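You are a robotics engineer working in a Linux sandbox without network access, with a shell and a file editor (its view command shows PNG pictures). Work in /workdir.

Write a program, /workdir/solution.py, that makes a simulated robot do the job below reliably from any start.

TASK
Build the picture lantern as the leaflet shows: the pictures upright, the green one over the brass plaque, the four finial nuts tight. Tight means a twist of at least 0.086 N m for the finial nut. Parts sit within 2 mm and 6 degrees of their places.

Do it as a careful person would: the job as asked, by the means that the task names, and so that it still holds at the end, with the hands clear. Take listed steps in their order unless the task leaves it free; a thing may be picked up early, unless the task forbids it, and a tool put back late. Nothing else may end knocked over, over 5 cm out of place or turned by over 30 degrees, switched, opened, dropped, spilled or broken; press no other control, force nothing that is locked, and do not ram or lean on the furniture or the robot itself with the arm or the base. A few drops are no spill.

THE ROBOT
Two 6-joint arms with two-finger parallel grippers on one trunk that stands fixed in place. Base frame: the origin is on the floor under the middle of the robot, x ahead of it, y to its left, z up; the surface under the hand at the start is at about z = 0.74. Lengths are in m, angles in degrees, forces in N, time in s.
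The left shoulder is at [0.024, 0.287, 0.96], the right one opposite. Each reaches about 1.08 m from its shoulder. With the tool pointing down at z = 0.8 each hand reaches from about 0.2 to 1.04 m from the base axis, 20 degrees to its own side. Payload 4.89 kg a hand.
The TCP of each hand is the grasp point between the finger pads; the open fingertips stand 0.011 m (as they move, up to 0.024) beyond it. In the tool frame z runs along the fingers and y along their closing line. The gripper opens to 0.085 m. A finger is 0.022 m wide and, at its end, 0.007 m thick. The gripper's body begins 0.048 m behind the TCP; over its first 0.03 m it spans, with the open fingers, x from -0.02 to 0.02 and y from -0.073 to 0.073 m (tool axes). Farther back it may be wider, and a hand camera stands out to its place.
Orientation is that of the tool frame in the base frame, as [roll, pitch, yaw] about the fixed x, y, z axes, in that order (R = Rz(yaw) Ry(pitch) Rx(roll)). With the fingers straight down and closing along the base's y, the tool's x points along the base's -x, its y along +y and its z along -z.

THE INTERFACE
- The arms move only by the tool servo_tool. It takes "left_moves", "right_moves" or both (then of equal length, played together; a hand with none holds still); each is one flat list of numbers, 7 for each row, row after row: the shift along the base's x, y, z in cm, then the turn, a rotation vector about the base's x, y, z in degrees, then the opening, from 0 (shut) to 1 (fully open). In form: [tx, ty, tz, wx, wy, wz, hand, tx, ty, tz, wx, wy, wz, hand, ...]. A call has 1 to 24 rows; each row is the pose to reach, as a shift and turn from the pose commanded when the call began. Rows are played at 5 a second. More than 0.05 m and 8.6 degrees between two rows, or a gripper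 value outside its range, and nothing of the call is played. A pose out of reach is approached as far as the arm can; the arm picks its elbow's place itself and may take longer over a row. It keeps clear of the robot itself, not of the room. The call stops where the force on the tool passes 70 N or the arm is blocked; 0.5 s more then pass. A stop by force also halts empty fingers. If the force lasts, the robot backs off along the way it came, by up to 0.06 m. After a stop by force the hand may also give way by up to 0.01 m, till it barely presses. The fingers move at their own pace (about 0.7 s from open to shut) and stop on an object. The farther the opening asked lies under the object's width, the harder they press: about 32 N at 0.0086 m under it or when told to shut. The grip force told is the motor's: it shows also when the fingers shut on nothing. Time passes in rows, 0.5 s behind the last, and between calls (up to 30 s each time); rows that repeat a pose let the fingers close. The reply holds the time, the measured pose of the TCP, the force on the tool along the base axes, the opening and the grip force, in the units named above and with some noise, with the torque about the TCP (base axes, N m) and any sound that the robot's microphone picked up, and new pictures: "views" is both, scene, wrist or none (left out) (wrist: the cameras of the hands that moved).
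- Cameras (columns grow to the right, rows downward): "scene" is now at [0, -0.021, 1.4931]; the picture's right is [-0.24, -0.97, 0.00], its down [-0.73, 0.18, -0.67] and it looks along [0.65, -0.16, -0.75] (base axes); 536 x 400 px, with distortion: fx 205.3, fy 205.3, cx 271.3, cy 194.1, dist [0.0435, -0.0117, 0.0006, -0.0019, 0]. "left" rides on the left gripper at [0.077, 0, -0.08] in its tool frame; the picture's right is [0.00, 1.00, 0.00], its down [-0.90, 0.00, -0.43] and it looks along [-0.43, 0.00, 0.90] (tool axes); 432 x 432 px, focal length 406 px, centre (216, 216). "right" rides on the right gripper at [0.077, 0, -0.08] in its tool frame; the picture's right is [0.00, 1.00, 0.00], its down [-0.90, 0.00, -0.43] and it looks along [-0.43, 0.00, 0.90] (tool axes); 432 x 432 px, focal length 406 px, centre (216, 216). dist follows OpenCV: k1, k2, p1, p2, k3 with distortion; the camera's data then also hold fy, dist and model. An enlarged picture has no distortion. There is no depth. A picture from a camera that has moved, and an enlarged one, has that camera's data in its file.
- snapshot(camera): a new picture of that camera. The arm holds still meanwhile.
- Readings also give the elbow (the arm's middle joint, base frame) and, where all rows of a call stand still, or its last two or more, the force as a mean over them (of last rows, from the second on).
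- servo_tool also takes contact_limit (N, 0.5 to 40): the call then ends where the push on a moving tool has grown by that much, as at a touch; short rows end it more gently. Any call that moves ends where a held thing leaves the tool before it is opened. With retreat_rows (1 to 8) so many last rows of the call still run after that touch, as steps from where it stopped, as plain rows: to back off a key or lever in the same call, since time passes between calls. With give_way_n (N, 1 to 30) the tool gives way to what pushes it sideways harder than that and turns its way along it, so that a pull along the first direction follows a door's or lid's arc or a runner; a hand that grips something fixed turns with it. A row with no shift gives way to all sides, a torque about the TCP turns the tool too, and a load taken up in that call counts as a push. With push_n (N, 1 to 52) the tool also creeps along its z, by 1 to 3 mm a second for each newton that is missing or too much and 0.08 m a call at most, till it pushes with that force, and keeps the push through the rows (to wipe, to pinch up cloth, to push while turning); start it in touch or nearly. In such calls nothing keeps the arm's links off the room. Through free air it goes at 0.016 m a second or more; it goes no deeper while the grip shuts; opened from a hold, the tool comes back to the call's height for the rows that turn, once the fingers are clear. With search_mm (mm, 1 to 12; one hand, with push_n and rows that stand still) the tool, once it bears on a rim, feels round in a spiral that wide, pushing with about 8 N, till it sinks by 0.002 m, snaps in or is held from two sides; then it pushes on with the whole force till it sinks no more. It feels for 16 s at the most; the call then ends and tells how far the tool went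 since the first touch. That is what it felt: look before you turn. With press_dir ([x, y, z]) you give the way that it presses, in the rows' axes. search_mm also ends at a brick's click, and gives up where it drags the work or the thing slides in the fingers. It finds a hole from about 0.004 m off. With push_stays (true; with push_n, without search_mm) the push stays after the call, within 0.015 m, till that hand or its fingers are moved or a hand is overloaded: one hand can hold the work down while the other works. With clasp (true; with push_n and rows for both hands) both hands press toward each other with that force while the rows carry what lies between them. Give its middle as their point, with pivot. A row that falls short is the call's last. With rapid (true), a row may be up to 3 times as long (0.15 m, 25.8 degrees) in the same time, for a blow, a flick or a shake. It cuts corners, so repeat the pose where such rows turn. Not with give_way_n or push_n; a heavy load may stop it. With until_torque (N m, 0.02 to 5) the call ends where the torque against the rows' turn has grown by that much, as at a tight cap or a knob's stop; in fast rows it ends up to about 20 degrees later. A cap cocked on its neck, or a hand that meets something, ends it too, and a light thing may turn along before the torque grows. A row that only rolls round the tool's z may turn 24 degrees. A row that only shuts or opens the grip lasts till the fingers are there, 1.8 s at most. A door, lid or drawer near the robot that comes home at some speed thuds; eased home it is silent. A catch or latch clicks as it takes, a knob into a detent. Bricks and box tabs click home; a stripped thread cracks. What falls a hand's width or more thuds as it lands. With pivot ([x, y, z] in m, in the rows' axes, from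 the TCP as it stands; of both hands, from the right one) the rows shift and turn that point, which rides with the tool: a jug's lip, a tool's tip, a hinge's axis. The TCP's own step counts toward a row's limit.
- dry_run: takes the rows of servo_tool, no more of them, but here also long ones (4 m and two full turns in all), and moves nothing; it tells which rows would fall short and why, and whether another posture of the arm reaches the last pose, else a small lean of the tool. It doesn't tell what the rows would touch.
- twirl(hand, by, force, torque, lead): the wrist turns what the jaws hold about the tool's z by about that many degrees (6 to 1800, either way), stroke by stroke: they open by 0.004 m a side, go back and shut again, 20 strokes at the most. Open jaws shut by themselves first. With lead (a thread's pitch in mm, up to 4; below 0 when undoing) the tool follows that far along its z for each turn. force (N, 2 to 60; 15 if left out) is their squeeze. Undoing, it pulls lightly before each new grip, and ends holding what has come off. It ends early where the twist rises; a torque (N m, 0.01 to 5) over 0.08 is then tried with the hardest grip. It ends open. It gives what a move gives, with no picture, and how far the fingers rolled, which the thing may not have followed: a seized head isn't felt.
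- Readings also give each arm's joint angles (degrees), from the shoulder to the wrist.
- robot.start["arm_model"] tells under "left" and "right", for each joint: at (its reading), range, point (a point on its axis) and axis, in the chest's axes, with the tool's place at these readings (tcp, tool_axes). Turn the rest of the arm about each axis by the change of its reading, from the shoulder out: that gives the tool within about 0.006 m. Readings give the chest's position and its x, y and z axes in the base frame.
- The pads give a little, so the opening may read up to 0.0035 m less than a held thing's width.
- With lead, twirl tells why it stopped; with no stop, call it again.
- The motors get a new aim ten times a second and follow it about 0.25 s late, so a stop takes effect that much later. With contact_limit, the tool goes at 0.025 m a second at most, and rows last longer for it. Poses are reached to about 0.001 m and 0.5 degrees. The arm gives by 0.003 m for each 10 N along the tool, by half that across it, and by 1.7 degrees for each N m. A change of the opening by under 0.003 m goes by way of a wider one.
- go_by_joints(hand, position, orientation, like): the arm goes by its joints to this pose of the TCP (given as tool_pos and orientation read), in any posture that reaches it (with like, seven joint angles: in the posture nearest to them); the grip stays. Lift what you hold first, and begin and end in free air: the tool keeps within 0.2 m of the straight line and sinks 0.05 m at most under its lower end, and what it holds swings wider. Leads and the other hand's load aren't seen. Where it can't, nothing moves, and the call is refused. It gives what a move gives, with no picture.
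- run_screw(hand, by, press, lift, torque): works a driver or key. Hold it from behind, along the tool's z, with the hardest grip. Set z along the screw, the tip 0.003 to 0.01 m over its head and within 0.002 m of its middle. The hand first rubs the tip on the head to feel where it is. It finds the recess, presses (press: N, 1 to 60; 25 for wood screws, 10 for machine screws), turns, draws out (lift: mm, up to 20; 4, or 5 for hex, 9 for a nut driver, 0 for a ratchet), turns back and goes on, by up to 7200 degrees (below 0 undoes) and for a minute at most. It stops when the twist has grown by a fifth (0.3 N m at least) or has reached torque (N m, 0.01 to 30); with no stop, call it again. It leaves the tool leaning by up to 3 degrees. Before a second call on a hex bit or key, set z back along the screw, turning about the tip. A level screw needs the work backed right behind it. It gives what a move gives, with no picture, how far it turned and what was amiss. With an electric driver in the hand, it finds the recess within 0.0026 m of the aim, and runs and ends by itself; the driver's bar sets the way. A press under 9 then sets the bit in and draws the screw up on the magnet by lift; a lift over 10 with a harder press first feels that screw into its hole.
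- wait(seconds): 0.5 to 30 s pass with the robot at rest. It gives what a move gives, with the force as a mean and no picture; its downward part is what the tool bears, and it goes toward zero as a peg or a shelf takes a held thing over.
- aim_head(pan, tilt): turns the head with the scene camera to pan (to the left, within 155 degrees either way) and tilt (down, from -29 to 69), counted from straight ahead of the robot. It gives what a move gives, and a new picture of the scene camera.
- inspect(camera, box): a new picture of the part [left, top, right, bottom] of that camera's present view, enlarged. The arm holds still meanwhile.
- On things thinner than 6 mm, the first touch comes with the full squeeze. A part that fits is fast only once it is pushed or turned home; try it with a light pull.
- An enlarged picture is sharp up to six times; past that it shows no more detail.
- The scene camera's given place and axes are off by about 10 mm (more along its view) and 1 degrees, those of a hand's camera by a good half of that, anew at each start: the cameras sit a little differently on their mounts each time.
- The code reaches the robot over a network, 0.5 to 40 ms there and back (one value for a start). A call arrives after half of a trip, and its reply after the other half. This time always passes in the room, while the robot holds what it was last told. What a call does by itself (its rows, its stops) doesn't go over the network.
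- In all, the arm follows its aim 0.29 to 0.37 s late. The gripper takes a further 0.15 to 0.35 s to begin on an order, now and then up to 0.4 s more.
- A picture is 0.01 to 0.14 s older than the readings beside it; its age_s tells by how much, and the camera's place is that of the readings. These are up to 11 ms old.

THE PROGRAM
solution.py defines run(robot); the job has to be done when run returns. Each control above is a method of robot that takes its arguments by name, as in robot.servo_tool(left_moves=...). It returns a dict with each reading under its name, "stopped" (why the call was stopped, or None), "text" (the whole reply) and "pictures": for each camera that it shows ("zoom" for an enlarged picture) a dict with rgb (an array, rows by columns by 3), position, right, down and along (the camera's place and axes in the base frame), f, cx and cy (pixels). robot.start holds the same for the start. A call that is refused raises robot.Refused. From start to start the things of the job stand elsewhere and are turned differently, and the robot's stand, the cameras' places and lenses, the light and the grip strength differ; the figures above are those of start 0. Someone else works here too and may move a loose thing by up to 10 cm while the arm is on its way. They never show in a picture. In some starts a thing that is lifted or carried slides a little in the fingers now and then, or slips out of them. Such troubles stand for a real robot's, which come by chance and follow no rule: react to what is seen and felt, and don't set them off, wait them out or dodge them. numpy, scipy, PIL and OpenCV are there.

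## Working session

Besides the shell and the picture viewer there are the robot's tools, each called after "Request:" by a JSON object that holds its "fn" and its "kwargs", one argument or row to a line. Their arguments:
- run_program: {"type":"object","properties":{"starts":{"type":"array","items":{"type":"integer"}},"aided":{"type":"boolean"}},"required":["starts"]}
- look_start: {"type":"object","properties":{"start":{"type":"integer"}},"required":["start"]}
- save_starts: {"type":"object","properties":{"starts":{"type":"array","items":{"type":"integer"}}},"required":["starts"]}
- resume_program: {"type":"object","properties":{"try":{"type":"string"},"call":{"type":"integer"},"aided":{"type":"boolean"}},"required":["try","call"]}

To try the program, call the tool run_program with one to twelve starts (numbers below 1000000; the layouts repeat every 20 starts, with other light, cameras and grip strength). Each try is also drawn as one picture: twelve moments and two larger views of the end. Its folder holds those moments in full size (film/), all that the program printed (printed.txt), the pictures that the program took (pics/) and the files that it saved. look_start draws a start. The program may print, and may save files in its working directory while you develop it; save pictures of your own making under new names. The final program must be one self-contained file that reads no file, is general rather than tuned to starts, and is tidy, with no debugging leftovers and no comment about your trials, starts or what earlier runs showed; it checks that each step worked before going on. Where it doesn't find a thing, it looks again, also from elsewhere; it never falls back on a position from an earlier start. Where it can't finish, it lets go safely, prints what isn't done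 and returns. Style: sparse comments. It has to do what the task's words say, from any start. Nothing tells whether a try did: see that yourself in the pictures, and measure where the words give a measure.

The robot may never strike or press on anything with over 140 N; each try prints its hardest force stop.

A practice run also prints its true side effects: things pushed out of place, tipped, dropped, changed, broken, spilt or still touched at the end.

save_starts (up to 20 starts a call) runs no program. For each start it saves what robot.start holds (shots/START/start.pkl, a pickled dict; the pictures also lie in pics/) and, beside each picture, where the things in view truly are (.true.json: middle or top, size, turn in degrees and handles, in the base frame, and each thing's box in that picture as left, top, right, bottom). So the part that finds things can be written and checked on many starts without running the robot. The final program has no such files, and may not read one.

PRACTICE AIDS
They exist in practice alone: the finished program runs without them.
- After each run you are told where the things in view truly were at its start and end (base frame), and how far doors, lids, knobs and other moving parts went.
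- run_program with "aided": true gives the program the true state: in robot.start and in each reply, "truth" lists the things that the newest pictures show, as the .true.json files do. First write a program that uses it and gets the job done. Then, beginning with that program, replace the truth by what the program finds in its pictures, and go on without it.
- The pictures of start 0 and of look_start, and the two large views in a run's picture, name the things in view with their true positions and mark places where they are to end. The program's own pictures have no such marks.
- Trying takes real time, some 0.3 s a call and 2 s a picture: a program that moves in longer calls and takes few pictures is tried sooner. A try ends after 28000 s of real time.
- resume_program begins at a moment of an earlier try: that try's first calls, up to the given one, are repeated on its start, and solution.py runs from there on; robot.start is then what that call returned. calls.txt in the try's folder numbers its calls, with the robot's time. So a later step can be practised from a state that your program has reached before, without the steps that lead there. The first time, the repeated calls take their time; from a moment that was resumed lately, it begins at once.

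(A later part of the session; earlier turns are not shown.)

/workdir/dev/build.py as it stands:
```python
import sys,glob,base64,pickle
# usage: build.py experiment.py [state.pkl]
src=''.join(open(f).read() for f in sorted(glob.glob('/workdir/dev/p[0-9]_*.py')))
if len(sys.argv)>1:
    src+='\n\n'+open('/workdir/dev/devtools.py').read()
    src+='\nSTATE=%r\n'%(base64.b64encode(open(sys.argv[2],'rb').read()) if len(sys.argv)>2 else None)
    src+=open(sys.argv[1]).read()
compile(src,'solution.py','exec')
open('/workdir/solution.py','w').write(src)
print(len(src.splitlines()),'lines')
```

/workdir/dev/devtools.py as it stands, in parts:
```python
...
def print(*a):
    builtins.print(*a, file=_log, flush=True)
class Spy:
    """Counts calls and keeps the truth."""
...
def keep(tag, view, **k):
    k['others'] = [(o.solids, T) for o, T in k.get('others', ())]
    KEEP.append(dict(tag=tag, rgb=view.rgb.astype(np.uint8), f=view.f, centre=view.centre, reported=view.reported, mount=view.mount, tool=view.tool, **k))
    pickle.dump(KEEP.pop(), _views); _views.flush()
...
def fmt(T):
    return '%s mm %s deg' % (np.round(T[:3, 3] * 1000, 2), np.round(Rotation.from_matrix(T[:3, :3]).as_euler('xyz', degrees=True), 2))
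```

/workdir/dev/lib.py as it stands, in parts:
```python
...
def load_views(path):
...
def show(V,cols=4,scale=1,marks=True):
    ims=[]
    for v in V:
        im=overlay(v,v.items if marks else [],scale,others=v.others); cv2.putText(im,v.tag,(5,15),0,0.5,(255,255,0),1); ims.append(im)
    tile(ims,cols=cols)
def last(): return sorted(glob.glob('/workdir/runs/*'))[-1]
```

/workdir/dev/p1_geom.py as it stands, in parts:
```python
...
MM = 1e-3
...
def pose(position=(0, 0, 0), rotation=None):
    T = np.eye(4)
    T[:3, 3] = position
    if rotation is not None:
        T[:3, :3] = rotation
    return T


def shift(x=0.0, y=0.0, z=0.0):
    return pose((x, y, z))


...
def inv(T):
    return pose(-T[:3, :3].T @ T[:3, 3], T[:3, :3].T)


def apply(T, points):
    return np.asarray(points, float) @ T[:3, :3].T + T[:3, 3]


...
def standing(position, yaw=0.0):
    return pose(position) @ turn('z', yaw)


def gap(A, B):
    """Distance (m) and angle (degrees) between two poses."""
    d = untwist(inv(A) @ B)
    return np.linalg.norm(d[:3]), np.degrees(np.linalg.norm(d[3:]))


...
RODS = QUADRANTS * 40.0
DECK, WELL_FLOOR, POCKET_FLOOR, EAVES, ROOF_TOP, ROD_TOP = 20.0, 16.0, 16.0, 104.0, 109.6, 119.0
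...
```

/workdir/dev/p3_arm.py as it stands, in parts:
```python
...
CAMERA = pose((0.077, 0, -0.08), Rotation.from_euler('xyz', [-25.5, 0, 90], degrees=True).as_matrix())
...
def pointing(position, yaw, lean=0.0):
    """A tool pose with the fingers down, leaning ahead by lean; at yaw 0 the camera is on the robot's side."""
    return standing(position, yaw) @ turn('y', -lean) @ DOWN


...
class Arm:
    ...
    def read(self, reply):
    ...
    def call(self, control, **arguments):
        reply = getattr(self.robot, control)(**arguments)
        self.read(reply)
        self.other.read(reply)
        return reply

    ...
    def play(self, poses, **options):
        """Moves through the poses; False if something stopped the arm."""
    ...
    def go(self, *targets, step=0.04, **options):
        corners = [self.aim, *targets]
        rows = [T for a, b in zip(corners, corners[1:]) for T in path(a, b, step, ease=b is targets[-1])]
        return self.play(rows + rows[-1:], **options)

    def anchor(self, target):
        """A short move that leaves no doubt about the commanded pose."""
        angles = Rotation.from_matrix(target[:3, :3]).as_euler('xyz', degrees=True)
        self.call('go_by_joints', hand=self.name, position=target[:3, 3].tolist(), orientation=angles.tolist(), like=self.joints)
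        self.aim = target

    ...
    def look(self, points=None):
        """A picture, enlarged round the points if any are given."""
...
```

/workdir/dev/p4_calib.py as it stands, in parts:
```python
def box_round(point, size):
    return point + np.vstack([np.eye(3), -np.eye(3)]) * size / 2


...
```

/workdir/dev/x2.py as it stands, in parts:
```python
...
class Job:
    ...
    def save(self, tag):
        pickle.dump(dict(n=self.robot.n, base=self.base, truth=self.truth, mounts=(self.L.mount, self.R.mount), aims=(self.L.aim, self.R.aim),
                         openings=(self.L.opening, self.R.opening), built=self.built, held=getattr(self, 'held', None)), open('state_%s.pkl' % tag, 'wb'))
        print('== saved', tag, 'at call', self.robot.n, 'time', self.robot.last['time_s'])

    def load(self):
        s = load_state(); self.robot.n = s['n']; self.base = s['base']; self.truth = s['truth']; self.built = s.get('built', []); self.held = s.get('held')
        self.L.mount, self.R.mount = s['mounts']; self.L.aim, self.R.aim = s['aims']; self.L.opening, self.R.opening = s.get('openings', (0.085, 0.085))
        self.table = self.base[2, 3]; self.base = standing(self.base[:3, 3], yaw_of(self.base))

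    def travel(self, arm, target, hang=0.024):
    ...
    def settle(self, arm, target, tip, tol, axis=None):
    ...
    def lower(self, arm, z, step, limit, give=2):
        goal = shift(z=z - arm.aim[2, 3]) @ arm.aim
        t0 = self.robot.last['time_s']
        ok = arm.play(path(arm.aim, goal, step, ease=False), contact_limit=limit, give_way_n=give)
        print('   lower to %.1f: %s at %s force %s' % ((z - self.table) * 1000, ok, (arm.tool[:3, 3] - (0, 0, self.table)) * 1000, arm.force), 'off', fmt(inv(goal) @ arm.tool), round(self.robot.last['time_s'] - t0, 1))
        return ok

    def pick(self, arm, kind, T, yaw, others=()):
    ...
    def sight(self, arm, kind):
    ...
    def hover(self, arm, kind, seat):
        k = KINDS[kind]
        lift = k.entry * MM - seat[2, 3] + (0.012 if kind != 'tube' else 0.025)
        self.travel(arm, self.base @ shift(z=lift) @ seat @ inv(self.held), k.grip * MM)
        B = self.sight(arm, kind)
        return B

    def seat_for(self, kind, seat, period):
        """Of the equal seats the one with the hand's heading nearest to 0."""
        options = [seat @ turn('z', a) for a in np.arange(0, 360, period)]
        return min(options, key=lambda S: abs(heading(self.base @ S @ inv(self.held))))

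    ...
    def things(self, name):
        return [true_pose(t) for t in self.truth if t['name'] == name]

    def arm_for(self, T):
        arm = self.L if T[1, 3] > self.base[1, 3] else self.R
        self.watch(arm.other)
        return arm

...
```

View /workdir/tmp/a.png

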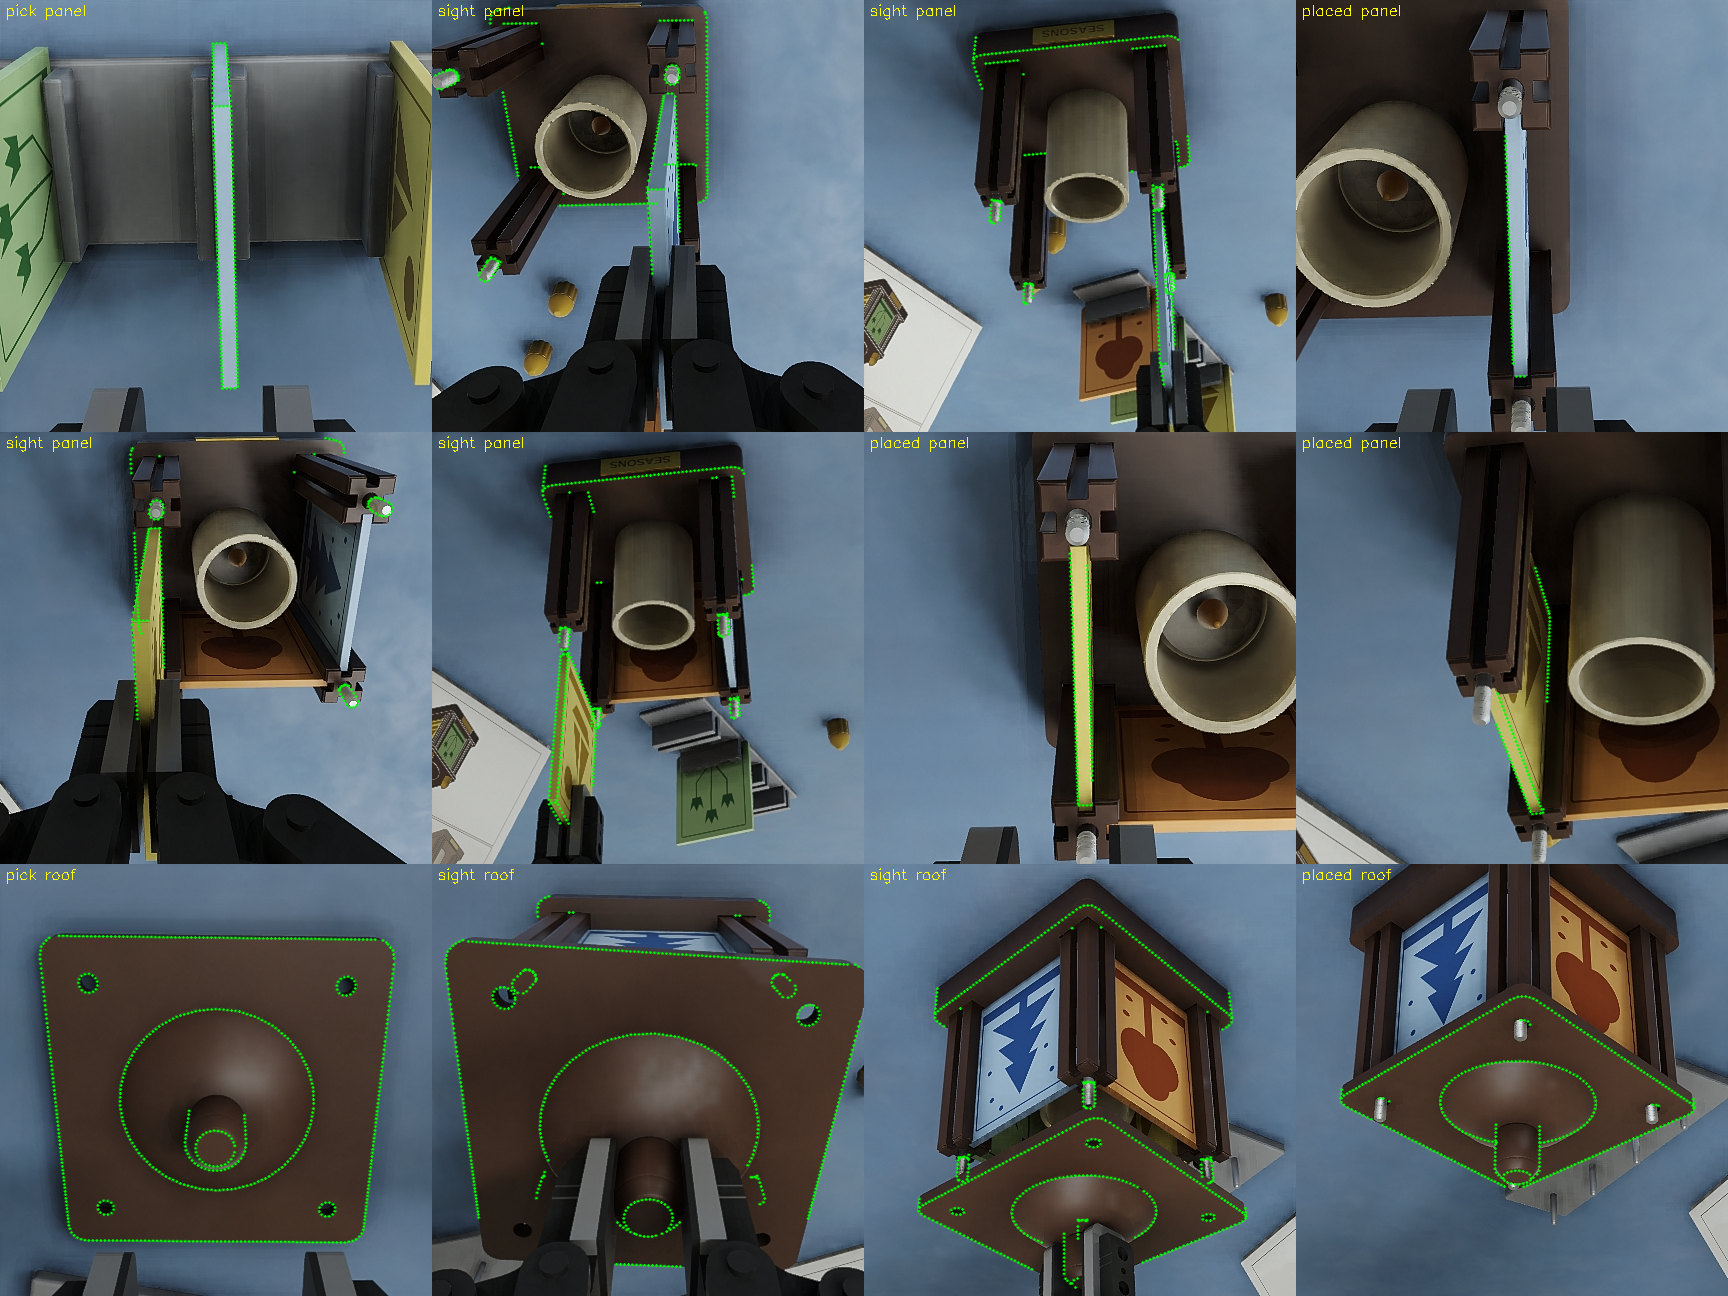

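```bash
cd /workdir; cat dev/x2.py > tmp/x.py; cat >> tmp/x.py <<'E'
def run(robot):
    job = Job(Spy(robot)); job.load()
    arm = job.R; kind = 'post'
    seat = job.seat_for('post', shift(*RODS[0] * MM, POCKET_FLOOR * MM), 90)
    B = job.sight(arm, kind)
    home = B @ seat @ inv(job.held); z0 = home[2, 3]
    job.settle(arm, shift(z=0.108) @ home, job.held[:3, 3], 0.0004)
    job.lower(arm, z0 + 0.098, 0.001, 6); job.lower(arm, z0 + 0.007, 0.003, 6)
    def where(tag): print('  ', tag, fmt(inv(B @ seat) @ arm.tool @ job.held), arm.force, 't', job.robot.last['time_s'])
    for mode in ('search', 'push', 'wiggle'):
        for off in ((0.9, 0), (0, 0.9), (-0.8, -0.8), (-1.2, 0.6)):
            print(mode, off)
            arm.anchor(shift(off[0] * MM, off[1] * MM, 0.006) @ home); where('start')
            job.lower(arm, z0 - 0.004, 0.001, 5, give=8); where('touch')
            if mode == 'search':
                arm.play([arm.aim] * 3, push_n=8, search_mm=1)
            elif mode == 'push':
                arm.play([arm.aim] * 12, push_n=15)
            else:
                arm.play([shift(x * MM, y * MM) @ arm.aim for x, y in ((0, 0), (0, 0), (1, 0), (1, 1), (0, 1), (-1, 1), (-1, 0), (-1, -1), (0, -1), (1, -1), (1, 0), (0, 0), (0, 0))], push_n=2)
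            where('after'); arm.aim = arm.tool
            arm.play([shift(z=0.003) @ arm.aim, shift(z=0.006) @ arm.aim], give_way_n=8); where('up')
        B = job.sight(arm, kind); home = B @ seat @ inv(job.held)
E
python3 dev/build.py tmp/x.py runs/014_start9/state_hover2.pkl
```

```text
856 lines
```

Request:
{"fn": "resume_program", "kwargs": {
  "try": "runs/014_start9",
  "call": 103,
  "aided": true
}}

```text
start 9: the program ran to its end; ended at 346 s after 63 calls; force stops 0; side effects: ln post0 is still touched; picture: runs/015_start9/film.png
truly, at the start (base frame, m): lantern base middle [0.551, 0.02, 0.799], turned -20.0 degrees; battery tea light middle [0.539, -0.278, 0.758], turned 65.0 degrees; diffuser tube middle [0.554, 0.218, 0.77], turned 71.0 degrees; corner post middle [0.704, -0.068, 0.792], turned -95.0 degrees; corner post middle [0.7, -0.112, 0.792], turned -95.0 degrees; corner post middle [0.696, -0.157, 0.792], turned -95.0 degrees; corner post middle [0.692, -0.202, 0.792], turned -95.0 degrees; spring panel middle [0.64, 0.293, 0.786], turned 0.0 degrees; summer panel middle [0.639, 0.397, 0.786], turned 0.0 degrees; autumn panel middle [0.641, 0.241, 0.786], turned 0.0 degrees; winter panel middle [0.64, 0.348, 0.786], turned 0.0 degrees; lantern roof middle [0.588, -0.159, 0.76], turned 96.0 degrees; finial nut middle [0.531, 0.311, 0.752], turned -46.0 degrees; finial nut middle [0.469, 0.394, 0.752], turned -50.0 degrees; finial nut middle [0.639, 0.132, 0.752], turned -125.0 degrees; finial nut middle [0.68, 0.173, 0.752], turned 130.0 degrees
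truly, at the end (base frame, m): lantern base middle [0.549, 0.02, 0.799], turned -19.0 degrees; battery tea light middle [0.549, 0.021, 0.774], turned 44.0 degrees; diffuser tube middle [0.55, 0.021, 0.79], turned 54.0 degrees; corner post middle [0.599, 0.046, 0.805], turned -109.0 degrees; corner post middle [0.7, -0.112, 0.792], turned -95.0 degrees; corner post middle [0.696, -0.157, 0.792], turned -95.0 degrees; corner post middle [0.692, -0.202, 0.792], turned -95.0 degrees; spring panel middle [0.64, 0.293, 0.786], turned 0.0 degrees; summer panel middle [0.639, 0.397, 0.786], turned 0.0 degrees; autumn panel middle [0.641, 0.241, 0.786], turned 0.0 degrees; winter panel middle [0.64, 0.348, 0.786], turned 0.0 degrees; lantern roof middle [0.588, -0.159, 0.76], turned 96.0 degrees; finial nut middle [0.531, 0.311, 0.752], turned -46.0 degrees; finial nut middle [0.469, 0.394, 0.752], turned -50.0 degrees; finial nut middle [0.639, 0.132, 0.752], turned -125.0 degrees; finial nut middle [0.68, 0.173, 0.752], turned 130.0 degrees
```

```bash
cd /workdir; cat $(ls -d runs/* | tail -1)/log.txt | grep -v "lower to"
```

```text
   base by own [-0.14 -0.2   0.05] mm [-0.04 -0.04  0.06] deg 0.87 389
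   base by other [-0.35 -0.48  0.22] mm [-0.01  0.02  0.15] deg 0.86 464
   held change [ 0.04 -0.11  0.1 ] mm [-0.   -0.01 -0.12] deg 0.83 461  own only [-0.11  0.53 -1.58] mm [-0.86  0.08  0.37] deg 0.9
   settle [np.float64(0.71), np.float64(0.63), np.float64(0.42), np.float64(0.01)] miss [ 0.0004 -0.0131  0.1768] angle 0.27
search (0.9, 0)
   start [-0.4   0.35  5.92] mm [ 0.15 -0.03 -0.1 ] deg [-1.6 -0.5  0.2] t 203.2
   [114] servo_tool: stopped in row 8 (right hand): touch
   touch [-0.5   0.46  2.42] mm [ 0.25 -0.03 -0.1 ] deg [-1.7  0.9  1. ] t 205.1
   after [-0.09 -0.12  0.02] mm [ 0.15 -0.13  0.5 ] deg [-1.04 -0.14  7.72] t 222.4
   up [ 0.16 -0.77  1.72] mm [ 0.05 -0.03  0.  ] deg [ 2.2 -0.6 -0.2] t 223.4
search (0, 0.9)
   start [-0.66 -1.15  6.13] mm [-0.05 -0.14  0.01] deg [-1.1 -1.8 -0.5] t 224.2
   [118] servo_tool: stopped in row 8 (right hand): touch
   touch [-0.94 -0.95  2.32] mm [ 0.05 -0.03  0.  ] deg [-1.8 -0.3  1. ] t 226.2
   after [-0.41 -1.06 -0.27] mm [ 0.75 -0.13  0.5 ] deg [-1.23 -1.02  7.76] t 243.4
   up [ 0.01 -1.61  1.72] mm [ 0.45 -0.23  0.  ] deg [ 0.5  0.  -0.3] t 244.5
search (-0.8, -0.8)
   start [ 0.3  -0.96  5.83] mm [-0.15  0.06  0.  ] deg [ 0.7  2.4 -0.1] t 245.3
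   [122] servo_tool: stopped in row 8 (right hand): touch
   touch [ 0.64 -0.73  2.13] mm [-0.15  0.06  0.  ] deg [-0.2  0.4  0.6] t 247.3
   after [ 0.48  0.08 -0.27] mm [ 0.95 -0.13 -1.  ] deg [-0.51 -0.04  7.75] t 264.6
   up [-0.34 -0.59  2.03] mm [ 0.65 -0.03 -0.2 ] deg [ 1.1 -0.2  0.4] t 265.6
search (-1.2, 0.6)
   start [-0.29 -1.05  6.12] mm [ 0.25 -0.23 -0.2 ] deg [0.4 0.5 0.6] t 266.5
   [126] servo_tool: stopped in row 8 (right hand): touch
   touch [-0.64 -0.84  2.33] mm [ 0.04  0.17 -0.2 ] deg [ 0.2 -0.7  1.5] t 268.6
   after [ 0.38 -1.04 -0.38] mm [ 0.34  0.07 -1.2 ] deg [1.16 1.08 7.72] t 285.8
   up [ 1.11 -1.79  0.72] mm [ 0.35 -0.03 -0.2 ] deg [ 1.9  0.8 -2.5] t 286.9
   base by own [-1.48 -0.61 -0.03] mm [-0.08 -0.08 -0.  ] deg 0.86 197
   base by other [-1.32 -1.27  0.13] mm [-0.03  0.01  0.27] deg 0.92 480
   held change [-0.1   0.06 -0.13] mm [-0.13  0.09 -0.36] deg 0.75 451  own only [-0.23  1.22 -1.82] mm [-0.7   0.16  0.19] deg 0.75
push (0.9, 0)
   start [0.16 0.16 5.86] mm [-0.22 -0.11 -0.05] deg [-2.4 -0.1 -0.3] t 288.5
   [132] servo_tool: stopped in row 10 (right hand): touch
   touch [ 0.03  0.04 -0.14] mm [-0.12 -0.11 -0.05] deg [-0.2 -0.3  0.2] t 291.0
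   after [-0.2   0.21 -0.24] mm [-0.02 -0.11 -0.05] deg [-3.54 -1.94 14.24] t 294.1
   up [-0.1   0.25 -0.24] mm [-0.02 -0.11 -0.05] deg [-1.3  0.4  3.1] t 295.1
push (0, 0.9)
   start [-0.37 -0.31  5.46] mm [-0.12 -0.11 -0.05] deg [-0.1 -2.5 -0.6] t 295.9
   [136] servo_tool: stopped in row 8 (right hand): touch
   touch [-0.6  -0.29  2.06] mm [-0.12 -0.11 -0.05] deg [ 0.4 -1.1  0.8] t 298.1
   after [-0.78 -0.2   1.86] mm [-0.12 -0.01 -0.05] deg [-3.17 -2.48 14.31] t 301.1
   up [-0.81 -0.1   1.96] mm [-0.12 -0.01 -0.05] deg [-0.6 -0.3  3. ] t 302.1
push (-0.8, -0.8)
   start [ 0.54 -0.57  6.26] mm [-0.12 -0.01 -0.05] deg [ 0.9  0.7 -0.6] t 303.0
   [140] servo_tool: stopped in row 9 (right hand): touch
   touch [ 0.69 -0.56  2.26] mm [-0.22 -0.01 -0.05] deg [0.4 0.6 0.6] t 305.2
   after [ 0.22 -0.21 -0.44] mm [-0.12 -0.11 -0.05] deg [-2.18 -0.9  13.56] t 308.2
   up [ 0.19 -0.12 -0.44] mm [-0.12 -0.11 -0.05] deg [-0.2  0.   3.5] t 309.2
push (-1.2, 0.6)
   start [-0.13 -1.14  5.66] mm [-0.02 -0.11 -0.05] deg [ 1.1 -0.4 -1.6] t 310.1
   [144] servo_tool: stopped in row 7 (right hand): touch
   touch [-0.27 -0.91  1.96] mm [-0.12 -0.11 -0.05] deg [ 0.2 -0.3  0.3] t 311.9
   after [-0.49 -0.86  1.86] mm [-0.32 -0.11 -0.05] deg [-2.18 -2.11 14.09] t 314.9
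   up [-0.55 -0.85  1.96] mm [-0.22 -0.11 -0.05] deg [-0.5 -0.3  2.9] t 315.9
   base by own [-0.22 -0.09 -0.17] mm [-0.09 -0.07  0.54] deg 0.86 202
   base by other [-0.54 -0.75  0.17] mm [-0.02  0.01  0.7 ] deg 0.91 479
   held change [-0.03 -0.25  0.33] mm [-0.35 -0.04  0.57] deg 0.77 457  own only [-0.07  0.18 -1.13] mm [-0.97 -0.02  0.71] deg 0.74
wiggle (0.9, 0)
   start [-0.6   0.24  5.45] mm [-0.06  0.06 -0.02] deg [-1.4 -0.3  0.7] t 317.6
   [150] servo_tool: stopped in row 8 (right hand): touch
   touch [-0.51  0.27  2.45] mm [-0.06  0.06 -0.02] deg [-0.6  0.4  0.6] t 319.6
   after [-0.42  0.93  0.05] mm [-0.06  0.06 -0.02] deg [ 0.  -0.1  1.5] t 322.8
   up [-0.23  1.    5.35] mm [-0.06  0.06 -0.02] deg [ 0.   0.2 -0.7] t 323.8
wiggle (0, 0.9)
   start [-0.78  0.    6.15] mm [ 0.04  0.06 -0.02] deg [ 0.3 -0.5 -0.1] t 324.7
   [154] servo_tool: stopped in row 8 (right hand): touch
   touch [-0.63  0.01  2.55] mm [-0.06  0.06 -0.02] deg [0.5 0.5 0.8] t 326.8
   after [-0.76  0.39  0.85] mm [-0.06  0.06 -0.02] deg [ 0.3 -0.7 -0.2] t 330.0
   up [-0.75  0.4   6.65] mm [-0.06  0.06 -0.02] deg [ 0.3 -1.1  0.2] t 331.0
wiggle (-0.8, -0.8)
   start [-0.01 -0.04  6.95] mm [-0.06  0.16 -0.02] deg [2.7 2.7 0.2] t 331.9
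   [158] servo_tool: stopped in row 8 (right hand): touch
   touch [-0.05  0.05  2.55] mm [-0.06  0.16 -0.02] deg [1.6 0.4 0.1] t 334.0
   after [0.1  0.21 0.15] mm [-0.06  0.16 -0.02] deg [0.7 0.3 3.4] t 337.2
   up [0.29 0.12 5.75] mm [-0.06  0.06 -0.02] deg [-0.2  0.3  0.2] t 338.3
wiggle (-1.2, 0.6)
   start [-0.46 -0.62  5.95] mm [ 0.04  0.06 -0.02] deg [ 1.5 -1.3 -0.3] t 339.1
   [162] servo_tool: stopped in row 8 (right hand): touch
   touch [-0.39 -0.96  2.65] mm [-0.06  0.06 -0.02] deg [ 1.  -0.3  1.2] t 341.2
   after [-0.52 -0.75  0.15] mm [-0.06  0.16 -0.02] deg [0.7 0.  2.7] t 344.4
   up [-0.46 -0.77  5.75] mm [-0.06  0.06 -0.02] deg [-0.4 -0.4  0. ] t 345.5
   base by own [-0.38  0.52 -0.16] mm [-0.09 -0.07  0.42] deg 0.9 206
   base by other [-0.62  0.    0.18] mm [-0.02  0.01  0.63] deg 0.91 499
   held change [ 0.03  0.15 -0.29] mm [ 0.19  0.03 -0.31] deg 0.79 457  own only [ 0.01  0.65 -1.78] mm [-0.7   0.04 -0.24] deg 0.76
```

```bash
cd /workdir; cat dev/x2.py > tmp/x.py; cat >> tmp/x.py <<'E'
def run(robot):
    job = Job(Spy(robot)); job.load()
    for i, (T, rod) in enumerate(zip(job.things('finial nut'), RODS[[2, 3, 0, 1]])):
        T[2, 3] = job.table
        arm = job.arm_for(T)
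        job.pick(arm, 'nut', standing(T[:3, 3]), 0)
        seat = job.seat_for('nut', shift(*rod * MM, ROOF_TOP * MM), 10)
        B = job.hover(arm, 'nut', seat); job.save('nuthover%d' % i)
        home = B @ seat @ inv(job.held); z0 = home[2, 3]
        def where(tag): print('  ', tag, fmt(inv(B @ seat) @ arm.tool @ job.held), arm.force, arm.torque, 'w', arm.width, 't', job.robot.last['time_s'])
        job.settle(arm, shift(z=0.013) @ home, job.held[:3, 3], 0.0003)
        job.lower(arm, z0, 0.001, 3); where('touch')
        for k in range(5):
            r = arm.call('twirl', hand=arm.name, by=[360, 1080, 1800, 1800, 1800][k] if i == 0 else 1800, force=15, torque=0.12, lead=0.8); where('twirl')
            if i == 0 and k == 0: print(r['text'], r.keys())
            if i == 0: keep('twirl', arm.other.look(box_round(apply(B @ seat, (0, 0, 0.015)), 0.05)))
            if 'twist' in r['text'] or 'torque' in r['text'].split('head pan')[-1]: break
        arm.aim = arm.tool; arm.opening = arm.width
        arm.go(shift(z=0.03) @ arm.aim, step=0.01); job.travel(arm, shift(z=0.05) @ arm.aim)
        keep('done', arm.other.look(box_round(apply(B, (0, 0, 0.11)), 0.14)))
        job.built.append(('nut', seat)); job.save('nut%d' % i)
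        if i == 1: break
E
python3 dev/build.py tmp/x.py runs/014_start9/state_roof.pkl
```

```text
855 lines
```

Request:
{"fn": "resume_program", "kwargs": {
  "try": "runs/014_start9",
  "call": 300,
  "aided": true
}}

```text
start 9: the program ran to its end; ended at 918 s after 68 calls; force stops 0; side effects: none; picture: runs/016_start9/film.png
truly, at the start (base frame, m): lantern base middle [0.551, 0.02, 0.799], turned -20.0 degrees; battery tea light middle [0.539, -0.278, 0.758], turned 65.0 degrees; diffuser tube middle [0.554, 0.218, 0.77], turned 71.0 degrees; corner post middle [0.704, -0.068, 0.792], turned -95.0 degrees; corner post middle [0.7, -0.112, 0.792], turned -95.0 degrees; corner post middle [0.696, -0.157, 0.792], turned -95.0 degrees; corner post middle [0.692, -0.202, 0.792], turned -95.0 degrees; spring panel middle [0.64, 0.293, 0.786], turned 0.0 degrees; summer panel middle [0.639, 0.397, 0.786], turned 0.0 degrees; autumn panel middle [0.641, 0.241, 0.786], turned 0.0 degrees; winter panel middle [0.64, 0.348, 0.786], turned 0.0 degrees; lantern roof middle [0.588, -0.159, 0.76], turned 96.0 degrees; finial nut middle [0.531, 0.311, 0.752], turned -46.0 degrees; finial nut middle [0.469, 0.394, 0.752], turned -50.0 degrees; finial nut middle [0.639, 0.132, 0.752], turned -125.0 degrees; finial nut middle [0.68, 0.173, 0.752], turned 130.0 degrees
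truly, at the end (base frame, m): lantern base middle [0.551, 0.02, 0.799], turned -20.0 degrees; diffuser tube middle [0.552, 0.021, 0.79], turned 53.0 degrees; corner post middle [0.603, 0.045, 0.8], turned -110.0 degrees; corner post middle [0.527, 0.072, 0.802], turned -109.0 degrees; corner post middle [0.5, -0.004, 0.8], turned -110.0 degrees; corner post middle [0.575, -0.03, 0.8], turned -109.0 degrees; spring panel middle [0.538, -0.017, 0.801], turned -20.0 degrees; summer panel middle [0.589, 0.007, 0.801], turned 70.0 degrees; autumn panel middle [0.565, 0.058, 0.801], turned -20.0 degrees; winter panel middle [0.513, 0.033, 0.801], turned 70.0 degrees; lantern roof middle [0.552, 0.02, 0.879], turned 73.0 degrees; finial nut middle [0.526, 0.398, 0.752], turned -45.0 degrees; finial nut middle [0.581, -0.026, 0.877], turned -46.0 degrees; finial nut middle [0.639, 0.132, 0.752], turned -125.0 degrees; finial nut middle [0.68, 0.173, 0.752], turned 130.0 degrees; peg board middle [0.698, -0.135, 0.755], turned -95.0 degrees
```

```bash
cd /workdir; cat $(ls -d runs/* | tail -1)/log.txt | cut -c1-700
```

```text
!! travel right True (np.float64(0.011938155979315695), np.float64(0.2646892931085414))
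pick nut [ 0.25 -0.59  0.12] mm [ 0.  0. -0.] deg 0.68 156
   settle [np.float64(0.05)] miss [-0.0541  0.0071  0.054 ] angle 0.28
   at grasp [-0.55  0.09  0.25] mm [0.  0.1 0.2] deg
   width 0.0 force [0.01 0.11 0.02] 35.1
   lifted: width 0.0 force [-0.3 -0.4 -0.5]
   base by own [ 0.27 -0.13 -0.12] mm [ 0.   -0.02  0.14] deg 0.74 104
   base by other [ 0.67  0.27 -0.13] mm [ 0.01 -0.02 -0.1 ] deg 0.47 148
   held change [ 2.42 -0.05  0.4 ] mm [-0.03 -0.39  0.02] deg 0.38 10  own only [0. 0. 0.] mm [0. 0. 0.] deg 0.0
== saved nuthover0 at call 310 time 539.8
   settle [np.float64(0.52), np.float64(0.46), np.float64(0.52), np.float64(0.68), np.float64(0.57), np.float64(0.73), np.float64(0.7), np.float64(0.72), np.float64(0.64), np.float64(0.56), np.float64(0.58), np.float64(0.67)] miss [-0.6045 -0.2864 -0.0388] angle 0.22
   [324] servo_tool: stopped in row 3 (left hand): touch
   lower to 135.8: False at [498.9     -3.3    148.8653] force [-0.1 -0.1  0.5] off [ -0.3    0.29 -13.05] mm [ 0.02  0.13 -0.18] deg 1.1
   touch [ 0.41  0.28 13.04] mm [-0.02  0.13  0.18] deg [-0.1 -0.1  0.5] [ 0.   -0.02  0.03] w 0.0 t 557.2
   [325] twirl: fingers rolled: 0.0 | strokes: 0 | stopped: the jaws are shut, and hold nothing
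   twirl [ 0.51  0.28 13.04] mm [-0.02  0.13  0.18] deg [0.   0.05 0.26] [ 0.02 -0.01  0.02] w 0.0 t 559.3
time_s: 559.3
left_tool_pos: [0.499, -0.0033, 0.8888]
left_orientation: [180.0, -0.6, -179.7]
left_force: [-0.3, -0.4, -0.2]
left_mean force: [0.0, 0.05, 0.26]
left_ft_torque: [0.02, -0.01, 0.02]
left_grip_width: 0.0
left_finger_force: 35.0
left_joint angles: [31.1, 23.7, 0.0, 100.1, 123.2, 89.7, 31.4]
left_elbow: [0.2009, 0.3252, 1.3478]
right_tool_pos: [0.4195, -0.227, 1.0872]
right_orientation: [-179.8, 29.8, -117.9]
right_force: [-0.6, -0.8, 0.3]
right_mean force: [0.06, -0.03, -0.04]
right_ft_torque: [0.03, -0.03, -0.01]
right_grip_width: 0.0854
right_finger_force: 0.1
right_joint angles: [-9.2, -28.3, 0.0, 126.4, 108.7, 62.0, -68.6]
right_elbow: [-0.1354, -0.3845, 1.3339]
chest position: [-0.0, 0.0, 0.9599]
chest axes: [[1.0, 0.0, 0.0], [0.0, 1.0, 0.0], [0.0, 0.0, 1.0]]
head pan, tilt: [3.5, 50.5]
fingers rolled: 0.0
strokes: 0
stopped: the jaws are shut, and hold nothing dict_keys(['stopped', 'text', 'time_s', 'left_tool_pos', 'left_orientation', 'left_force', 'left_mean force', 'left_ft_torque', 'left_grip_width', 'left_finger_force', 'left_joint angles', 'left_elbow', 'right_tool_pos', 'right_orientation', 'right_force', 'right_mean force', 'right_ft_torque', 'right_grip_width', 'right_finger_force', 'right_joint angles', 'right_elbow', 'chest position', 'chest axes', 'head pan, tilt', 'fingers rolled', 'strokes', 'truth', 'pictures'])
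   [327] twirl: fingers rolled: 0.0 | strokes: 0 | stopped: the jaws are shut, and hold nothing
   twirl [ 0.51  0.28 13.04] mm [-0.02  0.13  0.18] deg [-0.03  0.09  0.15] [0.01 0.02 0.03] w 0.0 t 561.5
   [329] twirl: fingers rolled: 0.0 | strokes: 0 | stopped: the jaws are shut, and hold nothing
   twirl [ 0.51  0.28 13.04] mm [-0.02  0.13  0.18] deg [-0.04  0.1   0.1 ] [ 0.04 -0.01 -0.03] w 0.0 t 563.6
   [331] twirl: fingers rolled: 0.0 | strokes: 0 | stopped: the jaws are shut, and hold nothing
   twirl [ 0.51  0.28 13.04] mm [-0.02  0.13  0.18] deg [-0.21 -0.22  0.11] [0.01 0.   0.03] w 0.0 t 565.8
   [333] twirl: fingers rolled: 0.0 | strokes: 0 | stopped: the jaws are shut, and hold nothing
   twirl [ 0.51  0.28 13.04] mm [-0.02  0.13  0.18] deg [-0.17  0.17  0.06] [-0.02  0.03  0.  ] w 0.0 t 568.0
== saved nut0 at call 337 time 571.9
pick nut [ 0.34 -0.45  0.07] mm [ 0.  0. -0.] deg 0.66 155
   settle [np.float64(0.07)] miss [-0.0555  0.049  -0.0968] angle 0.33
   at grasp [ 0.34 -0.05  0.3 ] mm [-0.1  0.1 -0.3] deg
   width 0.0174 force [-0.12 -0.04  0.18] 42.8
   lifted: width 0.0174 force [-0.2 -0.1 -0.5]
   base by own [1.57 4.66 0.09] mm [-0.   -0.    0.45] deg 0.17 19
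   base by other [ 0.39  0.46 -0.11] mm [ 0.01 -0.02 -0.23] deg 0.6 129
   held change [ 0.39 -0.21 -0.78] mm [-0.    0.4  -0.04] deg 0.65 56  own only [-0.23 -0.03  0.18] mm [ 0.32 -0.17  0.01] deg 0.79
== saved nuthover1 at call 346 time 588.1
   settle [np.float64(0.66), np.float64(0.67), np.float64(0.79), np.float64(0.89), np.float64(0.79), np.float64(0.72), np.float64(0.83), np.float64(0.75), np.float64(0.77), np.float64(0.7), np.float64(0.72), np.float64(0.72)] miss [-0.3373 -0.6385 -1.5033] angle 0.21
   [360] servo_tool: stopped in row 3 (left hand): touch
   lower to 137.2: False at [578.6    -25.8    151.6653] force [-0.5 -0.4  1.4] off [ -0.72   0.66 -14.5 ] mm [-0.   -0.   -0.18] deg 1.1
   touch [ 0.6   0.63 14.5 ] mm [ 0.   -0.    0.18] deg [-0.5 -0.4  1.4] [0.01 0.   0.03] w 0.0174 t 605.5
   [361] twirl: fingers rolled: 1080.0 | strokes: 7
   twirl [-1.21  1.22 15.  ] mm [  0.29   0.1  179.58] deg [0.01 0.06 0.02] [-0.01  0.02  0.02] w 0.0264 t 669.1
   [362] twirl: fingers rolled: 900.0 | strokes: 6
   twirl [-1.78 -0.17 14.9 ] mm [  0.29  -0.   179.38] deg [ 0.11 -0.03  0.17] [ 0.01 -0.01  0.  ] w 0.0264 t 730.5
   [363] twirl: fingers rolled: 900.0 | strokes: 6
   twirl [-1.63 -0.58 15.61] mm [ -0.51  -0.3  179.08] deg [-0.03 -0.03  0.34] [ 0.02  0.   -0.02] w 0.0264 t 792.0
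   [364] twirl: fingers rolled: 900.0 | strokes: 6
   twirl [-1.36  0.46 15.71] mm [ -0.61  -0.4  178.88] deg [-0.15  0.13  0.59] [ 0.01  0.   -0.01] w 0.0264 t 853.1
   [365] twirl: fingers rolled: 900.0 | strokes: 6
   twirl [-0.    1.29 16.81] mm [ -0.71  -0.1  178.78] deg [ 0.17 -0.08  0.41] [0.07 0.04 0.05] w 0.0264 t 914.0
== saved nut1 at call 368 time 917.9
```

```bash
cd /workdir; cat > tmp/v.py <<'E'
exec(open('/workdir/dev/lib.py').read())
V=load_views('runs/016_start9/views.pkl')
print([(i,v.tag) for i,v in enumerate(V)])
show([V[i] for i in (0,2,8,9,10,11,12)],cols=4,marks=False)
E
python3 tmp/v.py
cat > tmp/x.py <<'E'
def run(robot):
    robot = Spy(robot)
    L, R = Arm(robot, 'left'), Arm(robot, 'right'); L.other, R.other = R, L
    def eye(x, y, z, lean):
        T = pointing((0, 0, 0), 0, lean)
        return pose(np.array((x, y, z)) - (T @ CAMERA)[:3, 3]) @ T
    for a in (L, R):
        a.go(shift(z=1.12 - a.aim[2, 3]) @ a.aim, eye(0.42, a.side * 0.38, 1.25, -10))
    truth = robot.snapshot(camera='scene')['truth']
    for a in (L, R):
        for x, y, z, lean in ((0.42, 0.38, 1.25, -10), (0.42, 0.12, 1.25, -10), (0.68, 0.14, 1.25, -22), (0.68, 0.42, 1.25, -22)):
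            a.go(eye(x, a.side * y, z, lean))
            print(a.name, x, y, gap(a.aim, a.tool))
            v = a.look(); keep('survey', v, truth=robot.truth, all=truth)
        a.go(eye(0.42, a.side * 0.38, 1.25, -10))
E
python3 dev/build.py tmp/x.py
```

```text
[(0, 'pick nut'), (1, 'sight nut'), (2, 'sight nut'), (3, 'twirl'), (4, 'twirl'), (5, 'twirl'), (6, 'twirl'), (7, 'twirl'), (8, 'done'), (9, 'pick nut'), (10, 'sight nut'), (11, 'sight nut'), (12, 'done')]
659 lines
```

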